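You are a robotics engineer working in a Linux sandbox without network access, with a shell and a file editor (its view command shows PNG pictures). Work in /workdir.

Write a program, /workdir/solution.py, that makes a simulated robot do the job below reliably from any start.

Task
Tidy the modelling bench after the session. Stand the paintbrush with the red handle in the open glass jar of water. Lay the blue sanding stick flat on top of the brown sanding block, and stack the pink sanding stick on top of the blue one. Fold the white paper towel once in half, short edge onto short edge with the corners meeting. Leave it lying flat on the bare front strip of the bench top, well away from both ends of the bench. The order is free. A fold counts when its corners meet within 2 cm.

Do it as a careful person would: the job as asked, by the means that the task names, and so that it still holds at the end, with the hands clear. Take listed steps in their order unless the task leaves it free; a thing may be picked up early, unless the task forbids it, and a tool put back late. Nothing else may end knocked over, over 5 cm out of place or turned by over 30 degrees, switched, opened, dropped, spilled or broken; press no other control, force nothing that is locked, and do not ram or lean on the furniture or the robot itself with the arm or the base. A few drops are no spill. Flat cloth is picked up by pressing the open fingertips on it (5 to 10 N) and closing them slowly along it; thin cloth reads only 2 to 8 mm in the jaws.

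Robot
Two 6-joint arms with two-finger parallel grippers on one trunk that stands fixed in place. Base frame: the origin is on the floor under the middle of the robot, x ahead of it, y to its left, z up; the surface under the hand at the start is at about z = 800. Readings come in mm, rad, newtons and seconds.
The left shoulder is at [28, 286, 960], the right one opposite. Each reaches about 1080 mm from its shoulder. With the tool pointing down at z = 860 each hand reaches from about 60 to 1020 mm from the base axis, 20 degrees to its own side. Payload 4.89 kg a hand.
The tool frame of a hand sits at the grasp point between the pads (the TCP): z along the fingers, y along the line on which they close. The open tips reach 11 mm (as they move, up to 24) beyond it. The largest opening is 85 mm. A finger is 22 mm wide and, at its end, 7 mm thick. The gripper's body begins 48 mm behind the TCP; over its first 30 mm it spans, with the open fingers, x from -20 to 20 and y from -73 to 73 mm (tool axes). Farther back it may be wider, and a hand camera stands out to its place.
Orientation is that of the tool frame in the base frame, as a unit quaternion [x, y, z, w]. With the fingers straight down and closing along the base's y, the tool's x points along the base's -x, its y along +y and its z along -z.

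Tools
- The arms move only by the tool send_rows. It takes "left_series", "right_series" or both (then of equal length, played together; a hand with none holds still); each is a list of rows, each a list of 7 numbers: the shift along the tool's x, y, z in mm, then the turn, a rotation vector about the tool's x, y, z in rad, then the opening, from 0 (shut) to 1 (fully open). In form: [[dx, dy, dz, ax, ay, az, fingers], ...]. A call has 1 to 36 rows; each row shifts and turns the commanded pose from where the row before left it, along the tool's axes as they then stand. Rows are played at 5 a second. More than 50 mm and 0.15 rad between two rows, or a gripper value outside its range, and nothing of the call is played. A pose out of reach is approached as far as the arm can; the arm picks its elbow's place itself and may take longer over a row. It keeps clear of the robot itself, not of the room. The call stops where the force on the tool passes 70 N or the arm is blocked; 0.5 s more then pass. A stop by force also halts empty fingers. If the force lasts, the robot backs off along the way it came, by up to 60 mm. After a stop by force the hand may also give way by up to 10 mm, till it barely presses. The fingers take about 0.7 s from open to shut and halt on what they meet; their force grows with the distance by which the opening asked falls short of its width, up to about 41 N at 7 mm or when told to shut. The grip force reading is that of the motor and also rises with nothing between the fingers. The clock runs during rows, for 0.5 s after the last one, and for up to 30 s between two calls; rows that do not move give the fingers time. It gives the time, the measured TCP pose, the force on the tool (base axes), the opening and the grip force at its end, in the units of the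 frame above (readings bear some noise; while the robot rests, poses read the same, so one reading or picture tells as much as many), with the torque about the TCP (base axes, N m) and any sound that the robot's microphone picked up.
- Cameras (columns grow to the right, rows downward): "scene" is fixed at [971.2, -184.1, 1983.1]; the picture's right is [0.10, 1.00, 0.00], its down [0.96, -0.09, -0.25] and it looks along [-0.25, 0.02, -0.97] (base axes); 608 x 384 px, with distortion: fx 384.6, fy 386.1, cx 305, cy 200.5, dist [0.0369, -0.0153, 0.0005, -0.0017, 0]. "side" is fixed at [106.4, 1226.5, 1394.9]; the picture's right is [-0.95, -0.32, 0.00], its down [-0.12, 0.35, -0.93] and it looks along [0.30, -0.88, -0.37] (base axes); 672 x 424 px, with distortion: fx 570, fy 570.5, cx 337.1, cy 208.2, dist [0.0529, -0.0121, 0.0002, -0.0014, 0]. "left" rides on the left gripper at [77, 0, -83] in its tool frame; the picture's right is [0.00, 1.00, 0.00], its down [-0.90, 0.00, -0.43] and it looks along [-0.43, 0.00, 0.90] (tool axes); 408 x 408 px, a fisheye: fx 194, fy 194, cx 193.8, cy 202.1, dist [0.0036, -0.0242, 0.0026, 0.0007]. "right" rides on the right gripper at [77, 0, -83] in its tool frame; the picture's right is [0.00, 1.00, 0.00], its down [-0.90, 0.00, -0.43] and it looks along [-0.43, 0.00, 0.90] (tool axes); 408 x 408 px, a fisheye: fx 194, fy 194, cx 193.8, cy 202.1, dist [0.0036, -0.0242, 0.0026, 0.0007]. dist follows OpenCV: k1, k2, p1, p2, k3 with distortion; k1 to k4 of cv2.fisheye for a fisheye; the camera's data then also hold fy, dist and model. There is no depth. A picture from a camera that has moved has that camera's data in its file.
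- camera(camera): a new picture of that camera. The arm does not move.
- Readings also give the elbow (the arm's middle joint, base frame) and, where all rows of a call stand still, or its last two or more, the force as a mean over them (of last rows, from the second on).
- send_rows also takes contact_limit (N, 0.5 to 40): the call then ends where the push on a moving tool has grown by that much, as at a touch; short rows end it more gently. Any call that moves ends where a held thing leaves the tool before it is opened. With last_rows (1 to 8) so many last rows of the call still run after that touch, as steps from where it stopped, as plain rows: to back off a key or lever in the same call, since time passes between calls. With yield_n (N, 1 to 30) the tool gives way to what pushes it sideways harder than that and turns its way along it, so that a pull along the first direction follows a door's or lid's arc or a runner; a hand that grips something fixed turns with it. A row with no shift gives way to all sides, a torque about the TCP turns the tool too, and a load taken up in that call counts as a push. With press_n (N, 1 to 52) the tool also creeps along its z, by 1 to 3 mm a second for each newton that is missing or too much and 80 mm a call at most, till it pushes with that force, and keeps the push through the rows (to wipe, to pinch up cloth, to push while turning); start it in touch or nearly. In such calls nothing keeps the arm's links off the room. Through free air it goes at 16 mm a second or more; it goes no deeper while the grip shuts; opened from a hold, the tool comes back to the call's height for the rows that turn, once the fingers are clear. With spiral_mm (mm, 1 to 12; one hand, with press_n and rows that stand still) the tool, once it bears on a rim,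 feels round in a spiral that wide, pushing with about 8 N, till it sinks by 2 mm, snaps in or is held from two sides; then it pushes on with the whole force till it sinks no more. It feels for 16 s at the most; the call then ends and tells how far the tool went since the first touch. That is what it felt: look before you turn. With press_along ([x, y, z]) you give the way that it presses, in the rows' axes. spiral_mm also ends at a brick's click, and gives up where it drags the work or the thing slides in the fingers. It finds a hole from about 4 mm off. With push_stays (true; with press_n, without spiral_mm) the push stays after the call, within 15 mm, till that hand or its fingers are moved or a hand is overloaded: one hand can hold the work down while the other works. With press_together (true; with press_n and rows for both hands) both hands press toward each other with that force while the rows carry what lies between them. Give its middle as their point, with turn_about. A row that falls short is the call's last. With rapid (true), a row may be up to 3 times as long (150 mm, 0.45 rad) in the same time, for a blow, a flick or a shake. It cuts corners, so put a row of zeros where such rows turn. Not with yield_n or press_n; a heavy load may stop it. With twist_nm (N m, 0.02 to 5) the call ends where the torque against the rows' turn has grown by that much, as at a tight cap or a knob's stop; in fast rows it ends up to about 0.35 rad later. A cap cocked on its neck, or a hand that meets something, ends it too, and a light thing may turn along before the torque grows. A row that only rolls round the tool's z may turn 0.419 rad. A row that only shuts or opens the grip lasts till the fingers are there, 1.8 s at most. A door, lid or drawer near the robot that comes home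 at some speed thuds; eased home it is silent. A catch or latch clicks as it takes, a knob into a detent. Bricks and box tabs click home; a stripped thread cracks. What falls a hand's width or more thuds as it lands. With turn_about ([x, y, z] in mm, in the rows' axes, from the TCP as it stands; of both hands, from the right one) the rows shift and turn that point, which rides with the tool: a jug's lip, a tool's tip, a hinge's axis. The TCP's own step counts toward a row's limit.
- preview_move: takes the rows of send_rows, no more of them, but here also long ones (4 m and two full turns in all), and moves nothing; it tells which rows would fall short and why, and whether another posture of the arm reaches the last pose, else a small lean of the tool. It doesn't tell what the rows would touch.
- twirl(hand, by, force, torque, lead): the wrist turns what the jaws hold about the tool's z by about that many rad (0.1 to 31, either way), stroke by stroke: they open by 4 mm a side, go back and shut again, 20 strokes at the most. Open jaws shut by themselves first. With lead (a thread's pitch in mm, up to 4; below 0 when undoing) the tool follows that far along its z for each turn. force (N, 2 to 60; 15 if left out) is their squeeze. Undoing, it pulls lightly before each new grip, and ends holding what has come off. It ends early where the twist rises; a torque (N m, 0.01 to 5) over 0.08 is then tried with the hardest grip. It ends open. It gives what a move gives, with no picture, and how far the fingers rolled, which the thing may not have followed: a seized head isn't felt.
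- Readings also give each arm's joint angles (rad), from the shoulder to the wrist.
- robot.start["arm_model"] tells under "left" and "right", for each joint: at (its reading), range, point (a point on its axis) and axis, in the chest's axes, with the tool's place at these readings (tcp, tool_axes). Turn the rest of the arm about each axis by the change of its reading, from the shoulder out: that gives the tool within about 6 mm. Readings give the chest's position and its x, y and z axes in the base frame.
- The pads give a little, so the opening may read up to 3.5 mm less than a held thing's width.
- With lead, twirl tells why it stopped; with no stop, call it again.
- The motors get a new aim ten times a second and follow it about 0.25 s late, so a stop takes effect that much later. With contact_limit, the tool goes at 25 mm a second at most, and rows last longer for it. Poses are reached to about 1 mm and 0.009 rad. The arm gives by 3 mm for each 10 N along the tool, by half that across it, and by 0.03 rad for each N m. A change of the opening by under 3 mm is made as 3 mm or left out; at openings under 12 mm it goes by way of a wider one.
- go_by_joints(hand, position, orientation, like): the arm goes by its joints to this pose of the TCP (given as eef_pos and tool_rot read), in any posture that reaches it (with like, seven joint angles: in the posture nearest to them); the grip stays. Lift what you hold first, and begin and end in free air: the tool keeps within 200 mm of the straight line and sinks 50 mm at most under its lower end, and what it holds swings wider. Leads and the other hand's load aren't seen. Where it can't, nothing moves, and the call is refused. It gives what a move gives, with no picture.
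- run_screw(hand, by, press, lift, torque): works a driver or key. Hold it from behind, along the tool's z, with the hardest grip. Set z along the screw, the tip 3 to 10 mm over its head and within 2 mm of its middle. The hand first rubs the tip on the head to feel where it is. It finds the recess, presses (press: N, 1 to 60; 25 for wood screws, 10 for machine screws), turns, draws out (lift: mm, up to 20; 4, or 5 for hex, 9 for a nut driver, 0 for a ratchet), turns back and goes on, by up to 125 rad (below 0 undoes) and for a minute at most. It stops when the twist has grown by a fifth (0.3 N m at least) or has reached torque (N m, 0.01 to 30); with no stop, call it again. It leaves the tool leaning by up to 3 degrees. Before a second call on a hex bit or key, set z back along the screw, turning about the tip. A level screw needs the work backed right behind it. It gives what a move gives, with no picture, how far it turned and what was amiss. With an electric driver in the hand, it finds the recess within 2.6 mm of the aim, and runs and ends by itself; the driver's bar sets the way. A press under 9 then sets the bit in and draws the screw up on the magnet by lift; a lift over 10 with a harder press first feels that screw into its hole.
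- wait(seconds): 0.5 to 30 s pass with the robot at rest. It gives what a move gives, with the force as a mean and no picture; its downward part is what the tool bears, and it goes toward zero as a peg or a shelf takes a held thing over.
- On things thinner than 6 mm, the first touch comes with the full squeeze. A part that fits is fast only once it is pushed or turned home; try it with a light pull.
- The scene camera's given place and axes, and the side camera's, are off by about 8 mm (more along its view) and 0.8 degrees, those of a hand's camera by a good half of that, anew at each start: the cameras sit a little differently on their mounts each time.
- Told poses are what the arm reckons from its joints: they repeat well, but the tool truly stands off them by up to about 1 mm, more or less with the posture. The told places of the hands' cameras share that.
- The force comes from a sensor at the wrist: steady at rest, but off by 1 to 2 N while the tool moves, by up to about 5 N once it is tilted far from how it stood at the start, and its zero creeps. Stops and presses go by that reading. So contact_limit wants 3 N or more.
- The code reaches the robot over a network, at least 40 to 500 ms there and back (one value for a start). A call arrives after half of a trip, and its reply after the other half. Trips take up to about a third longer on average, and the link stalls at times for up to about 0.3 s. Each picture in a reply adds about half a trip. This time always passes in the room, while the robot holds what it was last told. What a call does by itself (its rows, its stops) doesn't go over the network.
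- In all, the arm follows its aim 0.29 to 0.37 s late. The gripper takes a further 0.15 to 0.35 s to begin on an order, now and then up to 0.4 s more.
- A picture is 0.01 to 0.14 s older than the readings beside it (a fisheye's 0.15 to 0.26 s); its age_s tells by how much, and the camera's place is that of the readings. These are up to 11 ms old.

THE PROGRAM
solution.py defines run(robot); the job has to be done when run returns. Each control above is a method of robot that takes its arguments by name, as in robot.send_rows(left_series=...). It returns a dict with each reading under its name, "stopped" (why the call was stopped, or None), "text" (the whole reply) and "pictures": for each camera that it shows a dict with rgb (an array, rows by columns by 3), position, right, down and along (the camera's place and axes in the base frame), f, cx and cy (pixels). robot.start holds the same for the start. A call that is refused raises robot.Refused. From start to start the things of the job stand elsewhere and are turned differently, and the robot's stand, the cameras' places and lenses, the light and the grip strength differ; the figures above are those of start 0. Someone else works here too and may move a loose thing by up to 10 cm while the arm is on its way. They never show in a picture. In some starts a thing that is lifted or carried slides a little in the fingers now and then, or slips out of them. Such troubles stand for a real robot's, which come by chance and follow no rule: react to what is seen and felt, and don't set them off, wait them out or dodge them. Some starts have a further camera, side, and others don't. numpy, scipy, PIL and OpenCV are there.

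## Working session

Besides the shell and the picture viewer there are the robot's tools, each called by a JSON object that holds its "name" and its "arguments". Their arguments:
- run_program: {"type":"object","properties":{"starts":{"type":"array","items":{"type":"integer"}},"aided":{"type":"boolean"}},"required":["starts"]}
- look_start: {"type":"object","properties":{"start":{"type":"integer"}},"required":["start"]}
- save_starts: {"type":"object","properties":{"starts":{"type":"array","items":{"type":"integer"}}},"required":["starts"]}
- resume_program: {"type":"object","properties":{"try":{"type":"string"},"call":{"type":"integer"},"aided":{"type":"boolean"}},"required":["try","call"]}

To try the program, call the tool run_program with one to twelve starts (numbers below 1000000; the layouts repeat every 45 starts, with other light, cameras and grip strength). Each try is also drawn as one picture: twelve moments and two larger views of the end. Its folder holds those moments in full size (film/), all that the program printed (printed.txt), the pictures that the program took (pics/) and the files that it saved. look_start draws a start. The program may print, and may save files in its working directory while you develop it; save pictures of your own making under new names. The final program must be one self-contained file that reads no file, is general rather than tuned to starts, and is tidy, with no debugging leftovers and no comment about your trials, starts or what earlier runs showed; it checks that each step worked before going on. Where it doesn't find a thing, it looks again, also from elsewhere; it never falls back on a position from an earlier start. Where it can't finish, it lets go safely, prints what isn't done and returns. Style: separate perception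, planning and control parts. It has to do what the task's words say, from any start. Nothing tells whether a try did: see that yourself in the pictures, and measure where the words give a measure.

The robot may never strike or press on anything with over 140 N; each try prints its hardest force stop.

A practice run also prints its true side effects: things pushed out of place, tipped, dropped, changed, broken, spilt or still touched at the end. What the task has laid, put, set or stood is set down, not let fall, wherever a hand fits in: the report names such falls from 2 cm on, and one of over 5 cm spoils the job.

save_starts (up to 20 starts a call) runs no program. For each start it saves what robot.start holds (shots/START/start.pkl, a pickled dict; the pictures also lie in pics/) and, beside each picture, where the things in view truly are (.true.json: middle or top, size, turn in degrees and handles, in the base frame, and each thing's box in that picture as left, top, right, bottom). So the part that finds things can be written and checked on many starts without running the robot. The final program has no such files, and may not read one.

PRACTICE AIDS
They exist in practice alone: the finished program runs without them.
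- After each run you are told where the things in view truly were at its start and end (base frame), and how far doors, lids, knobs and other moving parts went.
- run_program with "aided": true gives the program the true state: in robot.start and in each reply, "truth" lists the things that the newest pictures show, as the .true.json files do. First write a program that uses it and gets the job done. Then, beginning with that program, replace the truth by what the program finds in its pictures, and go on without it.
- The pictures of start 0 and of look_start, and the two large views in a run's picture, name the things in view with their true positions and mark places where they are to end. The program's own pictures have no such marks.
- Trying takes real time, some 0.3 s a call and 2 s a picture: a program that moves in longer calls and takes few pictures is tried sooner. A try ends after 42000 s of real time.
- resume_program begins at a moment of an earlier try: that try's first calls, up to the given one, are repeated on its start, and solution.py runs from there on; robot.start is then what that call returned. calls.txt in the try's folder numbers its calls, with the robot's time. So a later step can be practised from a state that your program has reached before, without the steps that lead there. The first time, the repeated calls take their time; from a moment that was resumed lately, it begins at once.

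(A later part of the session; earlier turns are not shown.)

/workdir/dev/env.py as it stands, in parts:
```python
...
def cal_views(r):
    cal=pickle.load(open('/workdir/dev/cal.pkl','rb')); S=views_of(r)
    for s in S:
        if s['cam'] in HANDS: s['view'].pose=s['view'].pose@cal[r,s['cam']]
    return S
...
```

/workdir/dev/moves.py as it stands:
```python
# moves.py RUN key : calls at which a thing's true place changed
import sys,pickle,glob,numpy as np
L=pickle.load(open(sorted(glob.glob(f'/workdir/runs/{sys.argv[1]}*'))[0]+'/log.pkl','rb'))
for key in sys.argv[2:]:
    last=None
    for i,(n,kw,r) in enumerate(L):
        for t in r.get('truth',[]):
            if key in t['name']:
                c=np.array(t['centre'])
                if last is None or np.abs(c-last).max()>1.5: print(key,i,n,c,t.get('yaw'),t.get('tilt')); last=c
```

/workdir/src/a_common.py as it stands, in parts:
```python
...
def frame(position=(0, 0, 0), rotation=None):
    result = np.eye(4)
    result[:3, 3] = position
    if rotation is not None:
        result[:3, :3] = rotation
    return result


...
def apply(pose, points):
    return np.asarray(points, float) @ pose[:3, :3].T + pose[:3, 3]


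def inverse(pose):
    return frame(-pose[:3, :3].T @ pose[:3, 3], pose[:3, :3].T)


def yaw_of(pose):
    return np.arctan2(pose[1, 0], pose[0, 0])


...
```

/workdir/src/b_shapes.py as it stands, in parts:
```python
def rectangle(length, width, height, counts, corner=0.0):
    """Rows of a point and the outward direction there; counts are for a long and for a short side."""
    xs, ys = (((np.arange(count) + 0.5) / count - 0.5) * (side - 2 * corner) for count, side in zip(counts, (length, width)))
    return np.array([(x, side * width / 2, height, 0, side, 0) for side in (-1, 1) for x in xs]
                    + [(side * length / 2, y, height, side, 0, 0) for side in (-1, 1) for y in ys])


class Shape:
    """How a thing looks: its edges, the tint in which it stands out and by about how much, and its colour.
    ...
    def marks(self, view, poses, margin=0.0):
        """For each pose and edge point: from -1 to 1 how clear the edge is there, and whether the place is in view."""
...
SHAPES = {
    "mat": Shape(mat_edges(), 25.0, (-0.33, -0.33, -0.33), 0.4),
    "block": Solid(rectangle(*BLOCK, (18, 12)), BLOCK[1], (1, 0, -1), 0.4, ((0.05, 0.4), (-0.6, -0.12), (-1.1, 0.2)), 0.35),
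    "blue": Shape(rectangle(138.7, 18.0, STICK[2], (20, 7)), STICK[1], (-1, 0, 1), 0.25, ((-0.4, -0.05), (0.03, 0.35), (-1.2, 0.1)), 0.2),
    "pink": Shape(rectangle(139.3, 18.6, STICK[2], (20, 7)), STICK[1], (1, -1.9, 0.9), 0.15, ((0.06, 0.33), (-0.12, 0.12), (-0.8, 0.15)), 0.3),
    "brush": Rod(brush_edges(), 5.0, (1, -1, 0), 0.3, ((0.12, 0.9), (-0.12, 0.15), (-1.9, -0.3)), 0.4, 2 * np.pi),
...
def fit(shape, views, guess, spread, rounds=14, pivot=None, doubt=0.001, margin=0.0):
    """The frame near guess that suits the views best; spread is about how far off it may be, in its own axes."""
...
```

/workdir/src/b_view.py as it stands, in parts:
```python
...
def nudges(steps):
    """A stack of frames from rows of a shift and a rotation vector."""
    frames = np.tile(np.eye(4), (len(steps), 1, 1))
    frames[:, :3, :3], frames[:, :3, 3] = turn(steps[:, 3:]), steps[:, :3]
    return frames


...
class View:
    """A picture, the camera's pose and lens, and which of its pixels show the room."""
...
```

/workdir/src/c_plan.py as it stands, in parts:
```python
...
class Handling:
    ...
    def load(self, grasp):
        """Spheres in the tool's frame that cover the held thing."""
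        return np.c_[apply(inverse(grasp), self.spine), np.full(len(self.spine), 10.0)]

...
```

```bash
cd /workdir; cat src/e_job.py; cat dev/build.sh dev/keep.sh
```

```text
# ======================================================================================
# 5. The job
# ======================================================================================

THINGS = {"blue": "blue sanding stick", "pink": "pink sanding stick", "block": "sanding block",
          "towel": "paper towel", "brush": "red brush", "jar": "jar"}
LOOKOUTS = [(0, y) for y in (-480, -220, 50, 320, 580)] + [(260, y) for y in (-280, 50, 380)]  # in the bench's frame
ATTEMPTS = 9


class Job:
    """Each step returns True once it has seen that its part of the job is done, and works on it otherwise."""

    def __init__(self, robot):
        self.planner = Planner(robot.start)
        self.hands = Hands(robot, self.planner)
        self.eyes = Eyes(robot)
        self.first_views = [self.eyes.view(camera, picture, robot.start) for camera, picture in robot.start["pictures"].items()]
        self.seen = {}        # the things' frames, as long as they can be trusted
        self.last_seen = {}   # where to begin looking for a thing again
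        self.touched = set()  # things that a setback may have moved
        self.holding = None   # hand, thing and grasp
        self.fold_place = None
        self.setbacks = 0

    # ---- knowing where things are

    def look(self, *cameras):
        return [self.eyes.look(camera, self.hands.state) for camera in cameras]

    def note(self, name, pose):
        if pose is None:
            self.seen.pop(name, None)
            return
        if name == "towel" and pose[0, 0] < 0:
            pose = pose @ level_frame(0, 0, 0, np.pi)  # its x is to point away from the robot
        self.seen[name], self.last_seen[name] = pose, apply(pose, SHAPES[name].middle)
        if name == "jar":
            self.planner.jar = pose
        if name == "brush":
            self.planner.brush_in_jar = stands(pose)

    def survey(self):
        """Finds the bench, calibrates the hands' cameras on the mat and looks for all things."""
        planner, hands, eyes = self.planner, self.hands, self.eyes
        if self.setbacks:
            ahead = 450 + 50 * (self.setbacks % 3)
            hands.travel({hand: frame((ahead, planner.arms[hand].side * 250, BENCH_Z + 330), tool_axes(np.pi, 0.3)) for hand in HANDS})
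            self.first_views = self.look("scene", *HANDS)
        planner.bench = eyes.rough_bench(self.first_views)
        if planner.bench is None:
            raise Trouble("the cutting mat is not in view")
        views = {hand: [] for hand in HANDS}
        for swing, x, height in ((0.2, 190, 230), (2.1, 160, 160), (-1.7, 160, 160)):
            hands.travel({hand: tool_at(apply(planner.bench, (x, MAT_ON_BENCH[1] + side * 180, height)), tool_axes(np.pi - side * swing))
                          for hand, side in zip(HANDS, (1, -1))}, FULL_OPENING)
            for hand in HANDS:
                views[hand] += self.look(hand)
        eyes.calibrate(views, planner.bench)
        planner.bench = eyes.bench
        hands.travel({hand: planner.viewpoint(hand, apply(planner.bench, (0, y, 0)), 250) for hand, y in zip(HANDS, (380, -330))})
        views = views["left"] + views["right"] + self.look(*HANDS)
        for name in THINGS:
            self.note(name, eyes.search(name, views))
        with suppress(Lost):
            self.where("jar")  # no hand may go low before this obstacle is known
        return True

    def inspect(self, point):
        """Two views of a place, from the hand on its side."""
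        hand = "left" if point[1] > self.planner.bench[1, 3] + 60 else "right"
        self.hands.make_room(hand)
        views = []
        for swing in (0.8, -0.8):
            goal = self.planner.viewpoint(hand, point, 170, np.pi + swing, [view.tool for view in views])
            self.hands.travel({hand: goal}, FULL_OPENING)
            views += self.look(hand)
        return views

    def where(self, name):
        """A thing's frame. If it is not known, the thing is looked for: where it was last, then all over the bench."""
        places = list(apply(self.planner.bench, np.c_[LOOKOUTS, np.zeros(len(LOOKOUTS))]))
        if name in self.last_seen:
            places = [self.last_seen[name]] + sorted(places, key=lambda place: np.linalg.norm(place - self.last_seen[name]))
        for place in places:
            if name in self.seen:
                break
            with suppress(NoWay):
                views = self.inspect(place)
                self.note(name, self.eyes.brush(views, place, self.planner.jar) if name == "brush" else self.eyes.search(name, views, place))
        if name not in self.seen:
            raise Lost(f"the {THINGS[name]} cannot be found")
        return self.seen[name]

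    def confirm(self, name, views):
        """Refines a thing's frame from close by; it must be where it was thought to be."""
        before = self.seen[name]
        pose = self.eyes.track(name, views, before)
        self.note(name, pose)
        if pose is None or shift_between(before, pose) > 24:
            self.touched.add(name)
            raise Trouble(f"the {THINGS[name]} is not where it was")
        return pose

    def others(self, name):
        """Points that cover all known things but this one."""
        return np.concatenate([top_points(other, pose) for other, pose in self.seen.items() if other != name] + [np.zeros((0, 3))])

    def relays(self, name):
        return self.planner.relays(HANDLINGS[name], -1 if name == "brush" else 1, self.others(name))

    # ---- taking up and laying down

    def take(self, name, finish, relays):
        """Picks a thing up so that finish can be done. Returns the hand, or None if it only got as far as a relay."""
        handling, hands = HANDLINGS[name], self.hands
        hand, approach, grasp, relay = self.planner.errand(
            handling, self.where(name), self.others(name), finish, relays, min(self.setbacks, 4) / 2)
        self.touched.add(name)
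        hands.make_room(hand)
        hands.travel({hand: raised(self.seen[name] @ approach, 75)}, handling.opening + 10)
        hands.line({hand: raised(self.confirm(name, self.look(hand)) @ approach, 20)}, opening=handling.opening)
        thing = self.confirm(name, self.look(hand))
        self.reach_down(hand, handling, thing @ approach)
        hands.grip([hand], handling.squeeze, 3)
        if not self.grips(hand, name):
            raise Trouble(f"the fingers missed the {THINGS[name]}")
        self.holding = hand, name, shifted(grasp, UP * (inverse(thing) @ hands.pose(hand) - approach)[2, 3])
        self.note(name, None)
        hands.line({hand: raised(hands.pose(hand), 30)}, step=12)
        self.check_grasp()
        if relay is None:
            return hand
        self.lay_down(relay)
        return None

    def reach_down(self, hand, handling, goal):
        """Brings the open fingers to goal; its height is taken from a touch on what the thing lies on."""
        hands = self.hands
        # Shutting, the fingertips swing forward, so they have to begin this much above the touch.
        rise = (tip_reach(handling.opening) - tip_reach(handling.width)) * goal[2, 2] + handling.spare
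        hands.line({hand: raised(goal, 16)})
        touched = hands.feel(hand, raised(goal, -rise - 4), step=3.5)
        error = hands.pose(hand)[2, 3] + rise - goal[2, 3]
        if error > 5:
            raise Trouble("a finger came down on something")
        hands.line({hand: raised(hands.pose(hand), rise - (0 if touched else error))})

    def grips(self, hand, name):
        handling = HANDLINGS[name]
        return handling.squeeze + 0.8 < self.hands.width(hand) < handling.width + 4

    def check_grasp(self, view=None):
        """Makes sure that the thing is still in the fingers, and returns how it lies there now."""
        hand, name, grasp = self.holding
        grasp = self.eyes.held(name, view or self.look(hand)[0], grasp) if self.grips(hand, name) else None
        if grasp is None:
            raise Trouble(f"the {THINGS[name]} is not safely in the fingers")
        self.holding = hand, name, grasp
        return grasp

    def lay_down(self, place):
        hand, name, grasp = self.holding
        self.hands.travel({hand: raised(place @ grasp, 25)}, load=HANDLINGS[name].load(grasp))
        self.check_grasp()
        self.release(place)

    def release(self, place):
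        """Lowers the held thing until it bears on place, lets go and looks how it lies."""
        hands, (hand, name, grasp) = self.hands, self.holding
        goal = place @ grasp
        hands.line({hand: raised(goal, 14)}, step=10)
        if not hands.feel(hand, raised(goal, -9)):
            raise Trouble(f"nothing bears the {THINGS[name]}")
        if hands.pose(hand)[2, 3] > goal[2, 3] + 3:
            # It has touched with one end only; a firmer push turns it flat in the fingers.
            hands.feel(hand, raised(goal, -1), 6.0)
        hands.grip([hand], HANDLINGS[name].width + 15)
        self.holding = None
        self.last_seen[name] = place[:3, 3]
        hands.line({hand: raised(hands.pose(hand), 70)}, opening=60)
        self.note(name, self.eyes.track(name, self.look(hand), place))

    def move_aside(self, name):
        """Lays a thing on a free place of the front strip."""
        relays = self.relays(name)

        def finish(hand, grasps):
            return self.planner.best_place(hand, HANDLINGS[name], grasps, relays)

        hand = self.take(name, lambda hand, grasps: finish(hand, grasps)[0], [])
        self.lay_down(finish(hand, [self.holding[2]])[1][0])

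    # ---- the sticks

    def stack_sticks(self):
        block, pink = self.where("block"), self.where("pink")
        if "blue" not in self.seen and rests_on(pink, block, BLOCK[2] + STICK[2], 35, 20):
            return True  # only the blue stick, hidden under it, can hold the pink one at this height
        blue = self.where("blue")
        if rests_on(blue, block, BLOCK[2], 22, 14):
            if stacked(pink, blue):
                return True
            self.stack("pink", "blue", places_on_stick)
        elif apart(pink, block) < 110 or apart(pink, blue) < 60 and pink[2, 3] > blue[2, 3] + 2:
            self.move_aside("pink")
        else:
            self.stack("blue", "block", places_on_block)
        return False

    def stack(self, name, base, places_on):
        hands, planner = self.hands, self.planner

        def best_place(hand, grasps, near=None):
            places = [(cost, place) for cost, place in places_on(self.seen[base])
                      if near is None or abs(wrap(yaw_of(place) - yaw_of(near))) < 0.2]
            return planner.best_place(hand, STICK_HANDLING, grasps, places)

        hand = self.take(name, lambda hand, grasps: best_place(hand, grasps)[0], self.relays(name))
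        if hand is None:
            return
        grasp = self.holding[2]
        place = best_place(hand, [grasp])[1][0]
        hands.travel({hand: planner.beside(hand, place @ grasp, SHAPES[base].width)}, load=STICK_HANDLING.load(grasp))
        view, = self.look(hand)
        grasp = self.check_grasp(view)
        self.touched |= {"block", "blue"}
        self.confirm(base, [view])
        place = best_place(hand, [grasp], place)[1][0]
        hands.line({hand: raised(place @ grasp, 25)}, step=20)
        self.check_grasp()
        self.release(place)

    # ---- the towel

    def fold_towel(self):
        hands, planner = self.hands, self.planner
        if self.fold_place is not None and self.towel_is_folded(self.inspect(self.fold_place[:3, 3])):
            return True
        towel = self.where("towel")
        for name in LONG_THINGS:
            if name in self.seen and np.all(np.abs(apply(inverse(towel), top_points(name, self.seen[name])))
                                            < np.array((*TOWEL[:2], 40)) / 2, 1).any():
                self.move_aside(name)
                return False
        place = planner.fold_place(towel, self.others("towel"))
        self.touched.add("towel")
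        aim = frame((PINCH_AIM, 0, 0))
        hands.travel(towel_grips(towel @ aim, 130), PINCH_OPENING)
        crease = self.confirm("towel", self.look(*HANDS)) @ aim
        hands.line(towel_grips(crease, 60, PINCH_OPENING))
        if shift_between(crease, self.confirm("towel", self.look(*HANDS)) @ aim) > 5:
            return False
        hands.line(towel_grips(crease, 8, PINCH_OPENING), step=12)
        # Each new pinch gathers more of the towel, so that less of it hangs.
        hang = next((hang for hang in (115, 101, 92) if hands.pinch()), None)
        if hang is None:
            raise Trouble("the fingers get no hold on the towel")
        self.note("towel", None)
        self.fold_place = place
        self.lay_fold(fold_paths(place, hang))
        hands.line(towel_grips(self.fold_place, 130), step=35, opening=70)
        return self.towel_is_folded(self.look(*HANDS))

    def lay_fold(self, paths):
        """Lifts the pinched towel, lays it down along the paths and draws the fingers off it."""
        hands = self.hands

        def at_height(z):
            return {hand: raised(hands.pose(hand), z - hands.pose(hand)[2, 3]) for hand in HANDS}

        try:
            hands.line(at_height(paths["left"][0][2, 3]), step=17)
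            hands.line({hand: path[0] for hand, path in paths.items()}, step=17)
            if not hands.hold_cloth():
                raise Trouble("a hand has lost its hold on the towel")
            hands.follow({hand: in_rows(path, 8) for hand, path in paths.items()})
        except Trouble:
            hands.line(at_height(BENCH_Z + 40), step=10)
            raise
        hands.grip(HANDS, 14)
        hands.line({hand: shifted(path[-1], FOLD_RETREAT) for hand, path in paths.items()}, step=10)

    def towel_is_folded(self, views):
        return self.eyes.folded_towel(views, self.fold_place) is not None

    # ---- the brush

    def stand_brush(self):
        hands, planner = self.hands, self.planner
        if planner.brush_in_jar and self.brush_stands(self.inspect(planner.jar[:3, 3])):
            return True
        self.where("jar")
        if stands(self.where("brush")):
            return True
        hand = self.take("brush", lambda hand, grasps: planner.dip_heading(hand, grasps)[0], self.relays("brush"))
        if hand is None:
            return False
        heading = planner.dip_heading(hand, [self.holding[2]])[1][0]

        def stage(index):
            return brush_in_jar(planner.jar, heading, *DIP_STAGES[index]) @ self.holding[2]

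        hands.travel({hand: stage(0)}, load=BRUSH_HANDLING.load(self.holding[2]))
        self.check_grasp()
        hands.line({hand: stage(1)})
        view, = self.look(hand)
        self.check_grasp(view)
        self.confirm("jar", [view])
        self.touched.add("jar")
        self.last_seen["brush"] = planner.jar[:3, 3]
        hands.line({hand: stage(1)})
        for index in (2, 3):
            if hands.feel(hand, stage(index), step=5):
                raise Trouble("the brush has met the jar's side")
        if not hands.feel(hand, stage(4)):
            hands.feel_down(hand, 9, 3.0)
        hands.grip([hand], 20, 2)
        self.holding, planner.brush_in_jar = None, True
        hands.withdraw(hand, 70)
        return self.brush_stands(self.look(hand))

    def brush_stands(self, views):
        self.note("brush", self.eyes.standing_brush(views, self.planner.jar))
        return "brush" in self.seen

    # ---- setbacks

    def work(self, step):
        """Repeats a step until it is done; tells whether it is."""
        self.setbacks = 0
        for _ in range(ATTEMPTS):
            self.touched = set()
            try:
                if step():
                    return True
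            except Lost as lost:
                print(lost)
                return False
            except Trouble as trouble:
                print("Setback:", trouble)
                self.setbacks += 1
                self.recover()
        return False

    def recover(self):
        """Empties the hands, lifts them, and forgets where the things are that may have moved."""
        for name in self.touched:
            self.note(name, None)
        if self.holding is not None:
            hand, name, _ = self.holding
            self.last_seen[name] = self.hands.pose(hand)[:3, 3]
            for rescue in (self.lay_aside, self.lay_below):
                if self.holding is not None and self.grips(hand, name):
                    with suppress(Trouble):
                        rescue()
            self.holding = None
        for hand in HANDS:
            with suppress(Trouble):
                if self.hands.width(hand) < 25:
                    self.hands.grip([hand], 35)
                if self.hands.pose(hand)[2, 3] < BENCH_Z + 150:
                    self.hands.withdraw(hand, 60)

    def lay_aside(self):
        hand, name, grasp = self.holding
        cost, place = self.planner.best_place(hand, HANDLINGS[name], [grasp], self.relays(name))
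        if np.isfinite(cost[0]):
            self.hands.travel({hand: raised(place[0] @ grasp, 25)}, load=HANDLINGS[name].load(grasp))
            self.release(place[0])

    def lay_below(self):
        """The last resort: the held thing is lowered until it touches, wherever that is."""
        hand = self.holding[0]
        self.hands.feel(hand, raised(self.hands.pose(hand), BENCH_Z + 15 - self.hands.pose(hand)[2, 3]), step=5)


def run(robot):
    job = Job(robot)
    steps = {"stacking the sanding sticks on the block": job.stack_sticks,
             "folding the paper towel": job.fold_towel,
             "standing the red brush in the jar": job.stand_brush}
    undone = list(steps)
    if job.work(job.survey):
        for step in steps.values():
            job.work(step)
        # Later steps, or someone else, may have disturbed earlier ones: everything is looked at afresh.
        job.seen.clear()
        undone = [title for title, step in steps.items() if not job.work(step)]
    for hand in HANDS:
        with suppress(Trouble):
            job.hands.travel({hand: job.planner.home(hand)}, FULL_OPENING)
    print("Not done: " + "; ".join(undone) if undone else "The bench is tidy.")
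# build.sh [dev|teach]: final solution, or with the logging wrapper, or with truth filling in for perception misses too
cd /workdir; cat src/a_common.py src/b_view.py src/b_shapes.py src/b_eyes.py src/c_kin.py src/c_plan.py src/d_control.py src/e_job.py > solution.py
[ "$1" = teach ] && cat dev/teacher.py >> solution.py
[ -n "$1" ] && cat dev/logger.py >> solution.py
[ -n "$2" ] && cat $2 >> solution.py
python -c "import ast;ast.parse(open('/workdir/solution.py').read())"
# keep.sh NNN : copy a run's pictures where a restart does not remove them
for d in /workdir/runs/$1_*; do mkdir -p /workdir/keep/$(basename $d); cp -n $d/pics/* /workdir/keep/$(basename $d)/ 2>/dev/null; done; du -sh /workdir/keep
```

```bash
cd /workdir/dev; cat t32.py; echo ------; cat t33.py; echo -----; cat t34.py; echo -----; cat t39.py; echo ------; cat t40.py; echo -----; cat env.py; echo; cat logger.py; cat x_fault0.py x_fault1.py
```

```text
# dataset of held views with the true pose -> held.pkl
from t19 import *
out=[]
for r in runs(12,19,20,21):
    for s in cal_views(r):
        c=s['cam']
        if c not in HANDS or not 4<s['state'][c+'_grip_width']<21: continue
        v=s['view']
        for n in LONG_THINGS:
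            t=s['fresh'].get(NAMES[n])
            if t is None or np.linalg.norm(np.array(t['centre'])-v.tool[:3,3])>70 or (n=='brush')!=(s['state'][c+'_grip_width']<10): continue
            if n=='brush': continue
            T=true_pose(n,t,v)
            if abs((inverse(v.tool)@T)[1,3])>4 or np.linalg.norm(apply(inverse(T),apply(v.tool,(0,0,23)))[2])>9: continue
            out.append((r[4:],s['i'],n,s['pic'],v.pose,v.tool,s['state'][c+'_grip_width'],T))
pickle.dump(out,open('held.pkl','wb')); print(len(out))
------
from t19 import *
D=pickle.load(open('held.pkl','rb'))
steps=np.array([(x,0,0,0,p,0) for x in np.arange(-30,30.5) for p in np.arange(-24,25)*.025])
res={}
for r,i,n,pic,pose,tool,w,T in D:
    v=View(pic,pose,tool,w); sh=SHAPES[n]; grip=apply(inverse(T)@tool,(0,0,23))*(1,0,0); pv=frame(grip)
    c=fit(sh,[v],T,(0,1.5,0,0,0,.012),8,grip,.004,1.2); poses=c@pv@nudges(steps)@inverse(pv)
    M=np.array([sh.marks(v,poses,m)[0] for m in(0,1.5)])
    lum=Shape(sh.edges,sh.width,(.33,.33,.33),.3); Lm=np.array([lum.marks(v,poses,m)[0] for m in(0,1.5)])
    res[r,i,n]=dict(plain=M.mean((0,2)),clip=np.maximum(M,0).mean((0,2)),abs=np.abs(M).mean((0,2)),
      mix=(np.maximum(M,0)+.5*np.abs(Lm)).mean((0,2)),mix3=(np.maximum(M,0)+.3*np.abs(Lm)).mean((0,2)),mx=np.maximum(np.maximum(M,0),.7*np.abs(Lm)).mean((0,2)),mixabs=(np.abs(M)+.5*np.abs(Lm)).mean((0,2)))
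pickle.dump((steps,res),open('held_scores.pkl','wb'))
-----
import pickle,numpy as np
steps,res=pickle.load(open('held_scores.pkl','rb'))
for var in next(iter(res.values())):
  for pen in (.05,.08):
    o=[]
    for dx,dp in ((0,0),(0,.175),(0,-.175),(0,.35),(0,-.35),(12,0),(-12,0)):
        e=np.array([steps[(s[var]-pen*np.tanh(abs(steps[:,4]-dp)/.1)-pen*np.tanh(abs(steps[:,0]-dx)/12)).argmax()] for s in res.values()])
        o.append(f"{(abs(e[:,4])>.08).sum():3d}/{(abs(e[:,0])>6).sum():<3d}")
    print(f'{var:7}',pen,*o)
-----
from t19 import *
ims=[]
for r,n,calls in (('021_start1069','pink',(103,105,107)),('021_start1070','pink',(104,106,108)),('021_start1067','blue',(55,57,59))):
    S={s['i']:s for s in cal_views(r)}; sh=SHAPES[n]; g=None
    for i in calls:
        i=min(S,key=lambda k:abs(k-i)); s=S[i]; v=s['view']; T=true_pose(n,s['truth'][NAMES[n]],v)
        if g is None: g=inverse(T)@v.tool; g0=g
        G0=v.tool@inverse(g); G=fit_held(sh,v,G0,apply(g,(0,0,23))*(1,0,0)); g=inverse(G)@v.tool
        f=lambda X:(lambda d:(np.round(d[0,3],1),np.round(Rotation.from_matrix(d[:3,:3]).as_rotvec()[1],2)))(g0@inverse(v.tool)@X)
        print(r,i,'fit',*f(G),'true',*f(T),'tool tilt %.2f'%np.arccos(-v.tool[2,2]),[round(float(sh.marks(v,X[None],1.5)[0].mean()),2) for X in(G,T)])
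        ims.append(label(overlay(s,n,G,1.1),f'{r[-4:]} {i}'))
save('sheet',tile(ims,3))
------
from t19 import *
D=pickle.load(open('held.pkl','rb')); out={'blue':[],'pink':[]}
for r,i,n,pic,pose,tool,w,T in D:
    v=View(pic,pose,tool,w); sh=SHAPES[n]; cam=apply(inverse(T),pose[:3,3]); far=np.sign(cam[0]); img=v.tinted(sh.tint)
    ys=np.arange(-15,15.01,.25); row=[]
    for xs in (np.linspace(45,62,8),np.linspace(22,38,8)):
        px=v.pixels(apply(inverse(pose)@T,np.array([[(far*x,y,8) for y in ys] for x in xs]))); p=np.gradient(ndimage.gaussian_filter1d(sample(img,px).mean(0),2))
        a=ys[:50][p[:50].argmax()]; b=ys[71:][p[71:].argmin()]; row+=[b-a,(a+b)/2]
    xs=np.arange(55,85,.25)
    for e in (far,-far):
        px=v.pixels(apply(inverse(pose)@T,np.array([[(e*x,y,8) for x in xs] for y in(-4,0,4)]))); p=np.gradient(ndimage.gaussian_filter1d(sample(img,px).mean(0),2)); row.append(xs[p.argmin()])
    out[n].append(row)
for n,l in out.items(): print(n,len(l),'width,mid (far) | width,mid (nearer) | far end, near end');print(np.percentile(l,(5,25,50,75,95),0).round(1))
-----
import sys,time
from data import *
from common import *
for _f in('a_common','b_view','b_shapes','b_eyes'):
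    if os.path.exists(f'/workdir/src/{_f}.py'): exec(open(f'/workdir/src/{_f}.py').read())
def true_frame(name,t):
    if name=='towel':
        c=np.array(t['own_corners']); e=c[1]-c[0]+c[2]-c[3]; m=c.mean(0)
        return level_frame(m[0],m[1],800,np.arctan2(e[1],e[0]))
    f=level_frame(*t['centre'],np.radians(t['yaw']))
    if name=='brush': return f@frame((BRUSH_LENGTH/2,0,0))
    return raised(f,-t['size'][2]/2)
def views_of(run):
    S=shots(run); mount={s['cam']:inverse(tool_pose(s['state'],s['cam']))@camera_pose(s['pic']) for s in S if s['i']==0 and s['cam'] in HANDS}
    for s in S:
        c=s['cam']
        s['view']=View(s['pic'],camera_pose(s['pic']),camera_pose(s['pic'])@inverse(mount[c]),s['state'][c+'_grip_width']) if c in HANDS else View(s['pic'],camera_pose(s['pic']))
    return S
def topview(s,F,hx,hy,res):
    v=s['view']; X,Y=np.meshgrid(np.arange(hx,-hx,-res),np.arange(hy,-hy,-res),indexing='ij')
    P=apply(inverse(v.pose)@F,np.stack([X,Y,0*X],-1))
    return cv2.remap(s['pic']['rgb'],v.pixels(P).astype(np.float32),None,cv2.INTER_CUBIC)
def cal_views(r):
    cal=pickle.load(open('/workdir/dev/cal.pkl','rb')); S=views_of(r)
    for s in S:
        if s['cam'] in HANDS: s['view'].pose=s['view'].pose@cal[r,s['cam']]
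    return S
def overlay(s,name,pose,sc=3,half=None,shape=None):
    v=s['view']; sh=shape or SHAPES[name]; seen=inverse(v.pose)@pose
    pts,_=sh.outline(np.float32(inverse(seen)[:3,3])[None,None]); px=v.pixels(apply(seen,pts[0])); m,k=sh.marks(v,pose[None]); m=np.where(k,m,np.nan)[0]
    im=cv2.resize(s['pic']['rgb'],None,fx=sc,fy=sc,interpolation=cv2.INTER_CUBIC)
    for p,q in zip((px+.5)*sc-.5,m): cv2.circle(im,(int(round(p[0])),int(round(p[1]))),1,(255,255,0) if np.isnan(q) else (0,255,0) if q>.25 else (255,0,0),-1)
    if half:
        c=np.int32((px.min(0)+px.max(0))/2*sc); im=np.pad(im,((half,half),(half,half),(0,0))); c=np.clip(c,0,int(408*sc)); im=im[c[1]:c[1]+2*half,c[0]:c[0]+2*half]
    return im
def vis(sh,v,F): return sh.marks(v,F[None])[1].mean()
def true_pose(n,t,v):
    sh=SHAPES[n]; F=level_frame(*t['centre'],np.radians(t['yaw'])); tl=np.radians(t['tilt'])
    if t['tilt']>150: tl=np.pi-tl
    back=frame((93.5,0,0)) if n=='brush' else frame((0,0,-4))
    return max([F@frame((0,0,0),turn((0,k*tl,0)))@back for k in(1,-1)],key=lambda f:sh.score([v],f[None],2)[0])
def eyes_of(r):
    e=Eyes.__new__(Eyes); e.bench=pickle.load(open('/workdir/dev/cal.pkl','rb'))[r,'bench']; return e
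def body(sh,view,pose):
    points,outward=sh.outline(np.float32(inverse(pose)@view.pose)[None,None,:3,3])
    inside=np.concatenate([(points-k*sh.width*outward)[0] for k in(.15,.3)])
    b=(view.colours_at(apply(pose,inside))-view.white(apply(pose,sh.middle)))@np.array([[1,0,0],[-1,-1,1],[0,1,0]])
    return np.round(np.median(b,0),2) if len(b) else None



import pickle as _pickle, time as _time
_CAP=230
class _Logged:
    def __init__(s,robot):
        s._r=robot; s.start=robot.start; s.Refused=robot.Refused; s.log=[('start',{},s._strip(robot.start))]; s.t0=_time.time()
    def _strip(s,r):
        r=dict(r); r.pop('text',None); r['pictures']={c:{k:v for k,v in p.items() if k!='rgb'} for c,p in r.get('pictures',{}).items()}; return r
    def __getattr__(s,n):
        f=getattr(s._r,n)
        def g(**kw):
            if len(s.log)>_CAP: raise SystemExit('call cap')
            r=f(**kw); x=s._strip(r); x['real']=_time.time()-s.t0; s.log.append((n,kw,x)); return r
        return g
_run=run
def run(robot):
    r=_Logged(robot)
    try: _run(r)
    except SystemExit as e: print(e)
    finally: _pickle.dump(r.log,open('log.pkl','wb')); print('real',round(_time.time()-r.t0),'cpu',round(_time.process_time()))

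_CAP=400
class Job(Job):
    def survey(s):
        ok=super().survey(); s.mode=int(abs(s.hands.robot.start['right_eef_pos'][1])*10)%2 if _MODE is None else _MODE
        s.rng=np.random.default_rng(int(abs(s.hands.robot.start['pictures']['scene']['position'][0])*10)); s.dropped=set()
        if s.mode==0:
            for n in list(s.seen):
                a=s.rng.uniform(0,6.28); d=s.rng.uniform(25,100)*np.array([np.cos(a),np.sin(a),0])
                s.note(n,shifted(s.seen[n],d)); print('shift',n,np.int32(d[:2]),end='; ')
            print()
        else:
            H=s.hands; plain=H.travel
            def travel(goals,opening=None,load=None):
                if load is None or s.holding[1] in s.dropped: return plain(goals,opening,load)
                s.dropped.add(s.holding[1]); (h,),=[list(goals)]
                tr=s.planner.routes({k:H.pose(k) for k in HANDS},goals,H.width(h),load)[0][h]; k=int(len(tr)*s.rng.uniform(.25,.9)); w=H.asked[h]
                H.follow({h:tr[:k]}); H.grip([h],30); H.grip([h],w); print('drop',s.holding[1],np.int32(H.pose(h)[:3,3]),'call',len(H.robot.log)); raise Trouble('the held thing left the tool')
            H.travel=travel
        return ok
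    def recover(s):
        print('   at call',len(s.hands.robot.log)-1); super().recover()
_MODE=0

_CAP=400
class Job(Job):
    def survey(s):
        ok=super().survey(); s.mode=int(abs(s.hands.robot.start['right_eef_pos'][1])*10)%2 if _MODE is None else _MODE
        s.rng=np.random.default_rng(int(abs(s.hands.robot.start['pictures']['scene']['position'][0])*10)); s.dropped=set()
        if s.mode==0:
            for n in list(s.seen):
                a=s.rng.uniform(0,6.28); d=s.rng.uniform(25,100)*np.array([np.cos(a),np.sin(a),0])
                s.note(n,shifted(s.seen[n],d)); print('shift',n,np.int32(d[:2]),end='; ')
            print()
        else:
            H=s.hands; plain=H.travel
            def travel(goals,opening=None,load=None):
                if load is None or s.holding[1] in s.dropped: return plain(goals,opening,load)
                s.dropped.add(s.holding[1]); (h,),=[list(goals)]
                tr=s.planner.routes({k:H.pose(k) for k in HANDS},goals,H.width(h),load)[0][h]; k=int(len(tr)*s.rng.uniform(.25,.9)); w=H.asked[h]
                H.follow({h:tr[:k]}); H.grip([h],30); H.grip([h],w); print('drop',s.holding[1],np.int32(H.pose(h)[:3,3]),'call',len(H.robot.log)); raise Trouble('the held thing left the tool')
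            H.travel=travel
        return ok
    def recover(s):
        print('   at call',len(s.hands.robot.log)-1); super().recover()
_MODE=1
```

```bash
cd /workdir/dev; cat t19.py | head -30; cat > t41.py <<'E'
from t19 import *
D=pickle.load(open('held.pkl','rb'))
steps=np.array([(x,0,0,0,p,0) for x in np.arange(-30,30.5) for p in np.arange(-24,25)*.025])
res={}
for r,i,n,pic,pose,tool,w,T in D:
    v=View(pic,pose,tool,w); s0=SHAPES[n]; grip=apply(inverse(T)@tool,(0,0,23))*(1,0,0); pv=frame(grip); o={}
    for W in (15.0,15.8,16.6,18.3):
        sh=Shape(rectangle(139,W+(.4 if n=='pink' else -.4),8,(20,7)),19,s0.tint,s0.contrast)
        c=fit(sh,[v],T,(0,1.5,0,0,0,.012),8,grip,.004,1.2); poses=c@pv@nudges(steps)@inverse(pv)
        M=np.array([sh.marks(v,poses,m)[0] for m in(0,1.5)])
        o[f'p{W}']=M.mean((0,2)); o[f'a{W}']=np.abs(M).mean((0,2)); o[f'c{W}']=np.maximum(M,0).mean((0,2))
    res[r,i,n]=o
pickle.dump((steps,res),open('held_scores.pkl','wb'))
E
time python t41.py; sed -i 's/for pen in (.05,.08)/for pen in (0,.05)/' t34.py; python t34.py
```

```text
from env import *
def det(sh,v,P):
    (m,),(k,)=sh.marks(v,P[None]); 
    points,outward=sh.outline(np.float32(inverse(P)@v.pose)[None,None,:3,3])
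    inside=np.concatenate([(points-q*sh.width*outward)[0] for q in(.15,.3)])
    b=(v.colours_at(apply(P,inside))-v.white(apply(P,sh.middle)))@np.array([[1,0,0],[-1,-1,1],[0,1,0]])
    lo,hi=np.array(sh.colour).T
    return f"sides {[round(float(m[s&k].mean()),2) for s in sh.sides]} share {np.round(((lo<b)&(b<hi)).mean(0),2)} all {((lo<b)&(b<hi)).all(1).mean():.2f} med {np.round(np.median(b,0),2)}"
if __name__=='__main__':
  for r in runs(12):
    S=[s for s in cal_views(r) if s['cam'] in HANDS]
    for n,sel in (('jar',lambda s:s['truth'][NAMES['brush']]['centre'][2]==883),('pink',lambda s:s['truth'][NAMES['pink']]['centre'][2]==844)):
      c=0
      for s in S:
        if NAMES[n] not in s['fresh'] or not sel(s): continue
        F=true_frame(n,s['fresh'][NAMES[n]]); sh=SHAPES[n]; v=s['view']; d=np.linalg.norm(v.pose[:3,3]-F[:3,3])
        if d>350 or vis(sh,v,F)<.7 or np.linalg.norm((v.pose[:2,3]-F[:2,3]))>120: continue
        P=fit(sh,[v],F,(3,3,0,0,0,.02*(n!='jar'))); c+=1
        if c<=3: print(r[9:],n,s['i'],f"d{d:.0f} e{apart(P,F):.1f}",det(sh,v,P))
p15.0   0   9/4     9/4     9/4     9/4     9/4     9/4     9/4  
p15.0   0.05   0/0    14/2    12/3     6/1     5/1     4/2     4/2  
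a15.0   0   5/3     5/3     5/3     5/3     5/3     5/3     5/3  
a15.0   0.05   1/0     9/1    12/2     3/1     2/0     2/1     3/2  
c15.0   0   7/3     7/3     7/3     7/3     7/3     7/3     7/3  
c15.0   0.05   1/0    12/1    13/2     4/1     3/0     2/1     3/2  
p15.8   0   7/2     7/2     7/2     7/2     7/2     7/2     7/2  
p15.8   0.05   0/0    10/1     9/1     4/0     2/0     1/1     0/1  
a15.8   0   2/0     2/0     2/0     2/0     2/0     2/0     2/0  
a15.8   0.05   0/0     9/1     7/1     0/0     0/0     0/0     0/0  
c15.8   0   5/2     5/2     5/2     5/2     5/2     5/2     5/2  
c15.8   0.05   0/0    10/1     8/1     3/0     1/0     0/0     0/0  
p16.6   0   5/1     5/1     5/1     5/1     5/1     5/1     5/1  
p16.6   0.05   1/0    13/1     8/0     4/0     4/0     2/1     1/1  
a16.6   0   3/0     3/0     3/0     3/0     3/0     3/0     3/0  
a16.6   0.05   0/0    10/1     4/0     2/0     1/1     0/0     0/0  
c16.6   0   4/0     4/0     4/0     4/0     4/0     4/0     4/0  
c16.6   0.05   0/0    12/1     6/0     3/0     3/0     0/0     0/0  
p18.3   0  25/9    25/9    25/9    25/9    25/9    25/9    25/9  
p18.3   0.05   3/1    37/6    20/2    28/5    18/4     6/3     5/1  
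a18.3   0  32/17   32/17   32/17   32/17   32/17   32/17   32/17 
a18.3   0.05   1/0    40/5    31/0    34/4    27/5     6/4     4/3  
c18.3   0  27/12   27/12   27/12   27/12   27/12   27/12   27/12 
c18.3   0.05   3/0    38/4    27/0    30/6    20/2     6/3     3/1  
real	0m37.539s
user	0m35.204s
sys	0m4.227s
```

```bash
cd /workdir/dev; cat t21.py; cat t27.py; cat byc.py; ls ../keep ../runs/021_start1069/pics | head -50; python moves.py 021_start1069 pink 2>&1 | tail -8
```

```text
# search in every pair of inspection views, and the survey: found / error / false positives
from env import *
def truth_pose(n,T):
    t=T[NAMES[n]]
    if n=='towel' and t['lies_open']<.7: return None
    if n=='brush' and t['centre'][2]>860: return None
    if n=='blue' and T[NAMES['pink']]['centre'][2]==844: return None
    return true_frame(n,t)
def err(n,P,F): return np.linalg.norm(P[:3,3]-F[:3,3])+(0 if n=='jar' else 60*abs(wrap(yaw_of(P)-yaw_of(F),SHAPES[n].period)))
if __name__=='__main__':
  for r in sys.argv[1:]:
    S=[s for s in cal_views(r) if s['cam'] in HANDS and s['i']>0]; e=eyes_of(r); t0=time.time()
    o=[]
    for n in NAMES:
        P=e.search(n,[s['view'] for s in S[:8]]); o.append(f"{n} {'NONE' if P is None else round(err(n,P,truth_pose(n,S[7]['truth'])),1)}")
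    print(r,'survey',*o,f'{time.time()-t0:.0f}s',flush=True)
    pairs=[];k=8
    while k<len(S)-1:
        a,b=S[k],S[k+1]
        if a['cam']==b['cam'] and b['i']==a['i']+2 and min(x['state'][x['cam']+'_grip_width'] for x in(a,b))>80: pairs.append((a,b)); k+=1
        k+=1
    for a,b in pairs:
        place=(a['view'].tool[:3,3]+b['view'].tool[:3,3])/2; o=[]
        for n in NAMES:
            F=truth_pose(n,b['truth']); P=e.search(n,[a['view'],b['view']],place)
            d=999 if F is None else np.linalg.norm((apply(F,SHAPES[n].middle)-place)[:2])
            if P is None:
                if d<170: o.append(f'{n}:MISSED(d{d:.0f})')
            elif F is None or err(n,P,F)>8: o.append(f"{n}:FALSE{np.round(P[:3,3]).astype(int)}q{[round(float(SHAPES[n].quality(x['view'],P)),2) for x in(a,b)]}")
            else: o.append(f'{n}:{err(n,P,F):.1f}')
        print('  ',a['i'],*o,flush=True)
# the final check of the stack, replayed
from t19 import *
exec(open('../src/c_plan.py').read().split('def rests_on')[1].join(['def rests_on','']).split('def places_on_block')[0])
for r in sys.argv[1:]:
    S=[s for s in cal_views(r) if s['cam'] in HANDS and s['i']>0]; e=eyes_of(r); k=8; c=0
    while k<len(S)-1 and c<2:
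        a,b=S[k],S[k+1]; k+=1
        if not(a['cam']==b['cam'] and b['i']==a['i']+2 and min(x['state'][x['cam']+'_grip_width'] for x in(a,b))>80): continue
        k+=1
        if b['truth'][NAMES['pink']]['centre'][2]!=844 or b['truth'][NAMES['brush']]['centre'][2]<860: continue
        c+=1; V=[a['view'],b['view']]; F=true_frame('pink',b['truth'][NAMES['pink']]); place=F[:3,3]
        P=e.search('pink',V,place); B=e.search('block',V,place)
        base=np.linalg.norm(V[0].pose[:3,3]-V[1].pose[:3,3]); 
        print(r,a['i'],'base %.0f'%base,'dist %.0f'%np.linalg.norm(V[0].pose[:3,3]-place),None if P is None else (np.round(P[:3,3]-place,1),'tilt %.2f'%np.arccos(P[2,2])),None if B is None or P is None else rests_on(P,B,38,35,20),flush=True)
# byc.py cols scale crop RUN:call[,call..] ... -> view/sheet.png
import sys
from data import *; from common import *
ims=[]
for a in sys.argv[4:]:
    r,c=a.split(':'); S={s['i']:s for s in shots(r)}
    for i in map(int,c.split(',')):
        i=min(S,key=lambda k:abs(k-i)); im=S[i]['pic']['rgb']
        if sys.argv[3]!='-': x0,y0,x1,y1=map(int,sys.argv[3].split(',')); im=im[y0:y1,x0:x1]
        sc=float(sys.argv[2]); ims.append(label(cv2.resize(im,None,fx=sc,fy=sc,interpolation=cv2.INTER_CUBIC),f"{r.split('start')[-1]}:{i}{S[i]['cam'][0]}"))
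save('sheet',tile(ims,int(sys.argv[1])))
../keep:
012_start0
012_start10
012_start2
012_start28
012_start3
012_start5
019_start1
019_start11
019_start13
019_start14
019_start16
019_start7
020_start1047
020_start1052
020_start1053
020_start1055
020_start1059
020_start1062
020_start1065
020_start1066
021_start1067
021_start1068
021_start1069
021_start1070

../runs/021_start1069/pics:
000_left.json
000_left.png
000_right.json
000_right.png
000_scene.json
000_scene.png
000_side.json
000_side.png
002_left.json
002_left.png
004_right.json
004_right.png
007_left.json
007_left.png
008_right.json
008_right.png
011_left.json
011_left.png
012_right.json
012_right.png
015_left.json
015_left.png
016_right.json
```

```bash
cd /workdir/dev; python byc.py 3 1.1 - 021_start1069:103,107,113,119,200,204 
```

```text
(no output)
```

View /workdir/view/sheet.png

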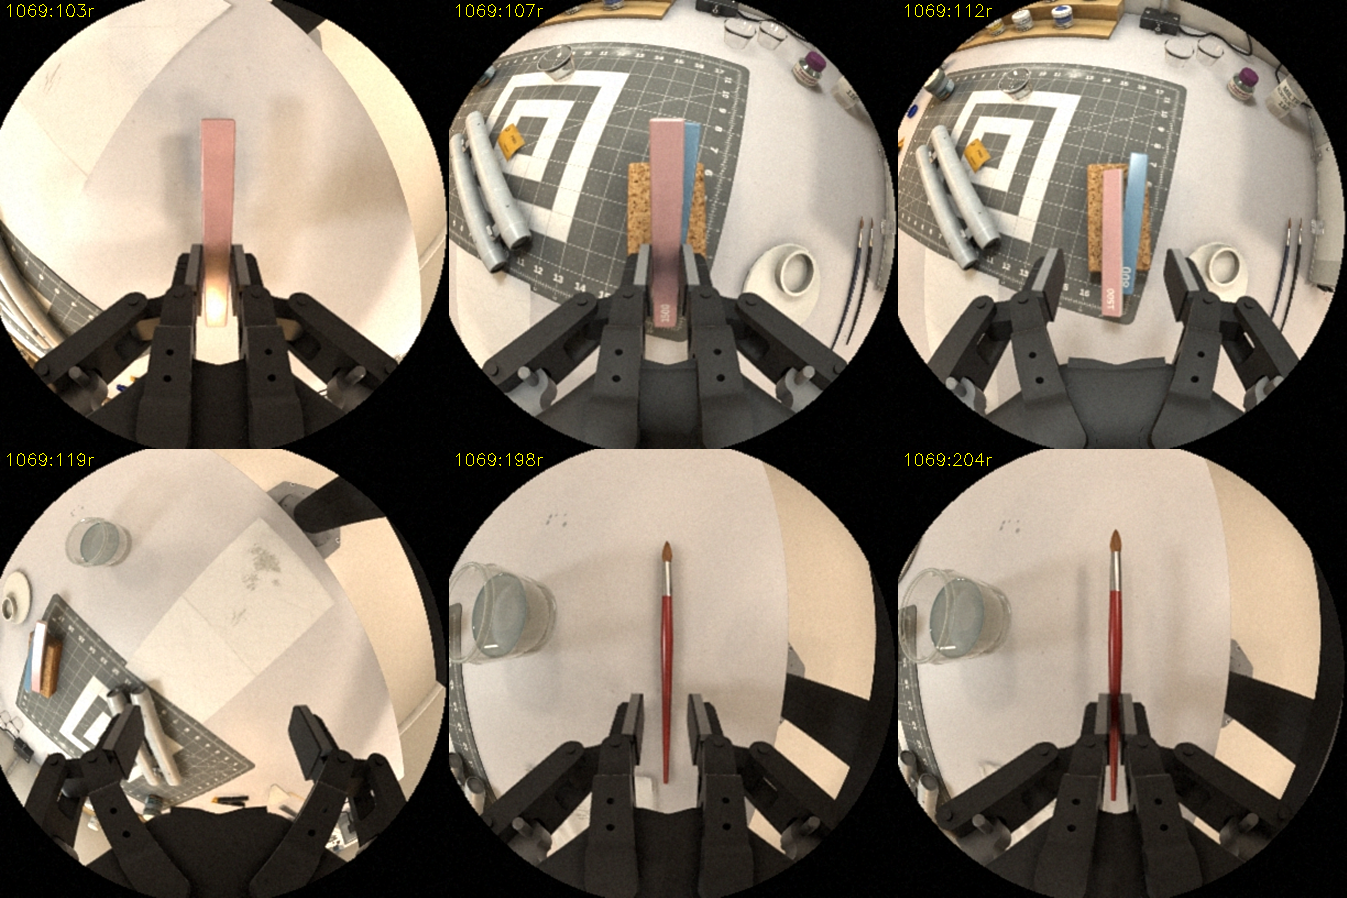

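```bash
cd /workdir/dev; cat showlog.py | head -30; cat ../runs/021_start1069/printed.txt | cut -c1-200; python showlog.py 021_start1069 103 113 right 2>&1 | cut -c1-220; python - <<'E'
from t19 import *
for s in cal_views('021_start1069'):
    if 80<s['i']<125:
        print(s['i'],s['cam'],*[f"{n} {s['fresh'][NAMES[n]]['centre']} y{s['fresh'][NAMES[n]]['yaw']} t{s['fresh'][NAMES[n]].get('tilt')}" for n in('blue','pink','block') if NAMES[n] in s['fresh']], 'toolyaw %.1f'%np.degrees(yaw_of(s['view'].tool)), np.round(s['view'].tool[:3,3]))
E
```

```text
import sys,pickle,glob,numpy as np
L=pickle.load(open(sorted(glob.glob(f"/workdir/runs/{sys.argv[1]}*"))[0]+'/log.pkl','rb'))
a,b=int(sys.argv[2]),int(sys.argv[3]); hs=sys.argv[4] if len(sys.argv)>4 else 'lr'; key=sys.argv[5] if len(sys.argv)>5 else None
for i,(n,kw,r) in enumerate(L):
    if not a<=i<=b: continue
    if n=='camera':
        print(i,kw['camera'],[ {k:v for k,v in t.items() if k not in('size','name')} for t in r.get('truth',[]) if key and key in t['name']])
    else:
        print(i,{k[:5]:len(v) if isinstance(v,list) else v for k,v in kw.items()},r['time_s'],*[f"{h[0]}{np.round(r[h+'_eef_pos'],1).tolist()} F{np.round(r[h+'_wrist_force'],1).tolist()} w{r[h+'_grip_width']} g{r[h+'_grasp_force']}" for h in('left','right') if h[0] in hs],(r.get('stopped') or '')[:70], r.get('sound',''))
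shift blue [ -7 -24]; shift pink [-7 74]; shift block [-46  12]; shift towel [ -4 -29]; shift brush [16 77]; shift jar [-97   7]; 
Setback: the blue sanding stick is not where it was
   at call 15
Setback: the sanding block is not where it was
   at call 35
Setback: the pink sanding stick is not where it was
   at call 69
Setback: the paper towel is not where it was
   at call 116
Setback: the red brush is not where it was
   at call 142
Setback: the jar is not where it was
   at call 162
The bench is tidy.
real 2937 cpu 41
103 right []
104 {'right': 33} 248.2 r[756.9, -249.4, 916.4] F[2.1, 0.1, -0.8] w16.4 g16.5  
105 right []
106 {'right': 6} 251.0 r[779.9, -197.7, 886.8] F[2.3, 0.0, 0.6] w16.4 g17.5  
107 right []
108 {'right': 3} 253.1 r[778.9, -197.8, 874.9] F[2.3, 0.8, 0.0] w16.4 g17.4  
109 {'right': 12, 'conta': 3.5} 255.8 r[779.1, -198.0, 864.0] F[1.8, 0.6, 6.0] w16.4 g17.3 stopped in row 9 (right hand): the force on the tool changed by as muc 
110 {'right': 1} 258.2 r[778.9, -197.7, 866.6] F[2.3, 0.8, -0.3] w34.4 g0.0  
111 {'right': 5} 260.1 r[779.4, -198.7, 930.9] F[1.9, 0.2, -0.2] w60.1 g0.2  
112 right []
113 {'left_': 36, 'right': 36} 269.1 r[568.3, -92.3, 954.0] F[0.9, -0.1, 0.3] w53.9 g0.0  
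85 left blue [806.0, -191.0, 836.0] y16.0 t0 pink [510.0, 437.0, 834.0] y-57.0 t0 block [807.0, -191.0, 817.0] y-164.0 t0 toolyaw 122.5 [511. 436. 855.]
87 left blue [806.0, -191.0, 836.0] y16.0 t0 pink [545.0, 172.0, 829.0] y-136.0 t0 block [807.0, -191.0, 817.0] y-164.0 t0 toolyaw 44.3 [545. 172. 850.]
92 left blue [806.0, -191.0, 836.0] y16.0 t0 pink [544.0, 172.0, 804.0] y-135.0 t0 block [807.0, -191.0, 817.0] y-164.0 t0 toolyaw 44.8 [544. 172. 895.]
95 right blue [806.0, -191.0, 836.0] y16.0 t0 pink [544.0, 172.0, 804.0] y-135.0 t0 block [807.0, -191.0, 817.0] y-164.0 t0 toolyaw -135.7 [556. 181. 900.]
97 right blue [806.0, -191.0, 836.0] y16.0 t0 pink [544.0, 172.0, 804.0] y-135.0 t0 block [807.0, -191.0, 817.0] y-164.0 t0 toolyaw -135.2 [556. 181. 845.]
103 right blue [806.0, -191.0, 836.0] y16.0 t0 pink [545.0, 172.0, 834.0] y-136.0 t0 block [807.0, -191.0, 817.0] y-164.0 t0 toolyaw -135.7 [551. 177. 855.]
105 right blue [806.0, -191.0, 836.0] y16.0 t0 pink [774.0, -245.0, 902.0] y15.0 t29 block [807.0, -191.0, 817.0] y-164.0 t0 toolyaw 15.3 [ 758. -249.  917.]
107 right blue [809.0, -195.0, 854.0] y9.0 t18 pink [797.0, -193.0, 872.0] y15.0 t29 block [809.0, -191.0, 817.0] y-164.0 t0 toolyaw 15.3 [ 780. -198.  887.]
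112 right blue [822.0, -205.0, 836.0] y8.0 t0 pink [798.0, -192.0, 842.0] y15.0 t20 block [824.0, -191.0, 817.0] y-164.0 t0 toolyaw 14.7 [ 780. -199.  932.]
115 left blue [822.0, -205.0, 836.0] y8.0 t0 pink [798.0, -192.0, 842.0] y15.0 t20 block [824.0, -191.0, 817.0] y-164.0 t0 toolyaw 93.2 [559.  33. 954.]
116 right blue [822.0, -205.0, 836.0] y8.0 t0 pink [798.0, -192.0, 842.0] y15.0 t20 block [824.0, -191.0, 817.0] y-164.0 t0 toolyaw -86.7 [567. -92. 954.]
119 right blue [822.0, -205.0, 836.0] y8.0 t0 pink [798.0, -192.0, 842.0] y15.0 t20 block [824.0, -191.0, 817.0] y-164.0 t0 toolyaw -133.9 [581. -12. 994.]
121 right blue [822.0, -205.0, 836.0] y8.0 t0 pink [798.0, -192.0, 842.0] y15.0 t20 block [824.0, -191.0, 817.0] y-164.0 t0 toolyaw 104.4 [572. -53. 994.]
123 left blue [822.0, -205.0, 836.0] y8.0 t0 pink [798.0, -192.0, 842.0] y15.0 t20 block [824.0, -191.0, 817.0] y-164.0 t0 toolyaw 93.3 [562.  61. 956.]
124 right blue [822.0, -205.0, 836.0] y8.0 t0 pink [798.0, -192.0, 842.0] y15.0 t20 block [824.0, -191.0, 817.0] y-164.0 t0 toolyaw -87.0 [571. -63. 954.]
```

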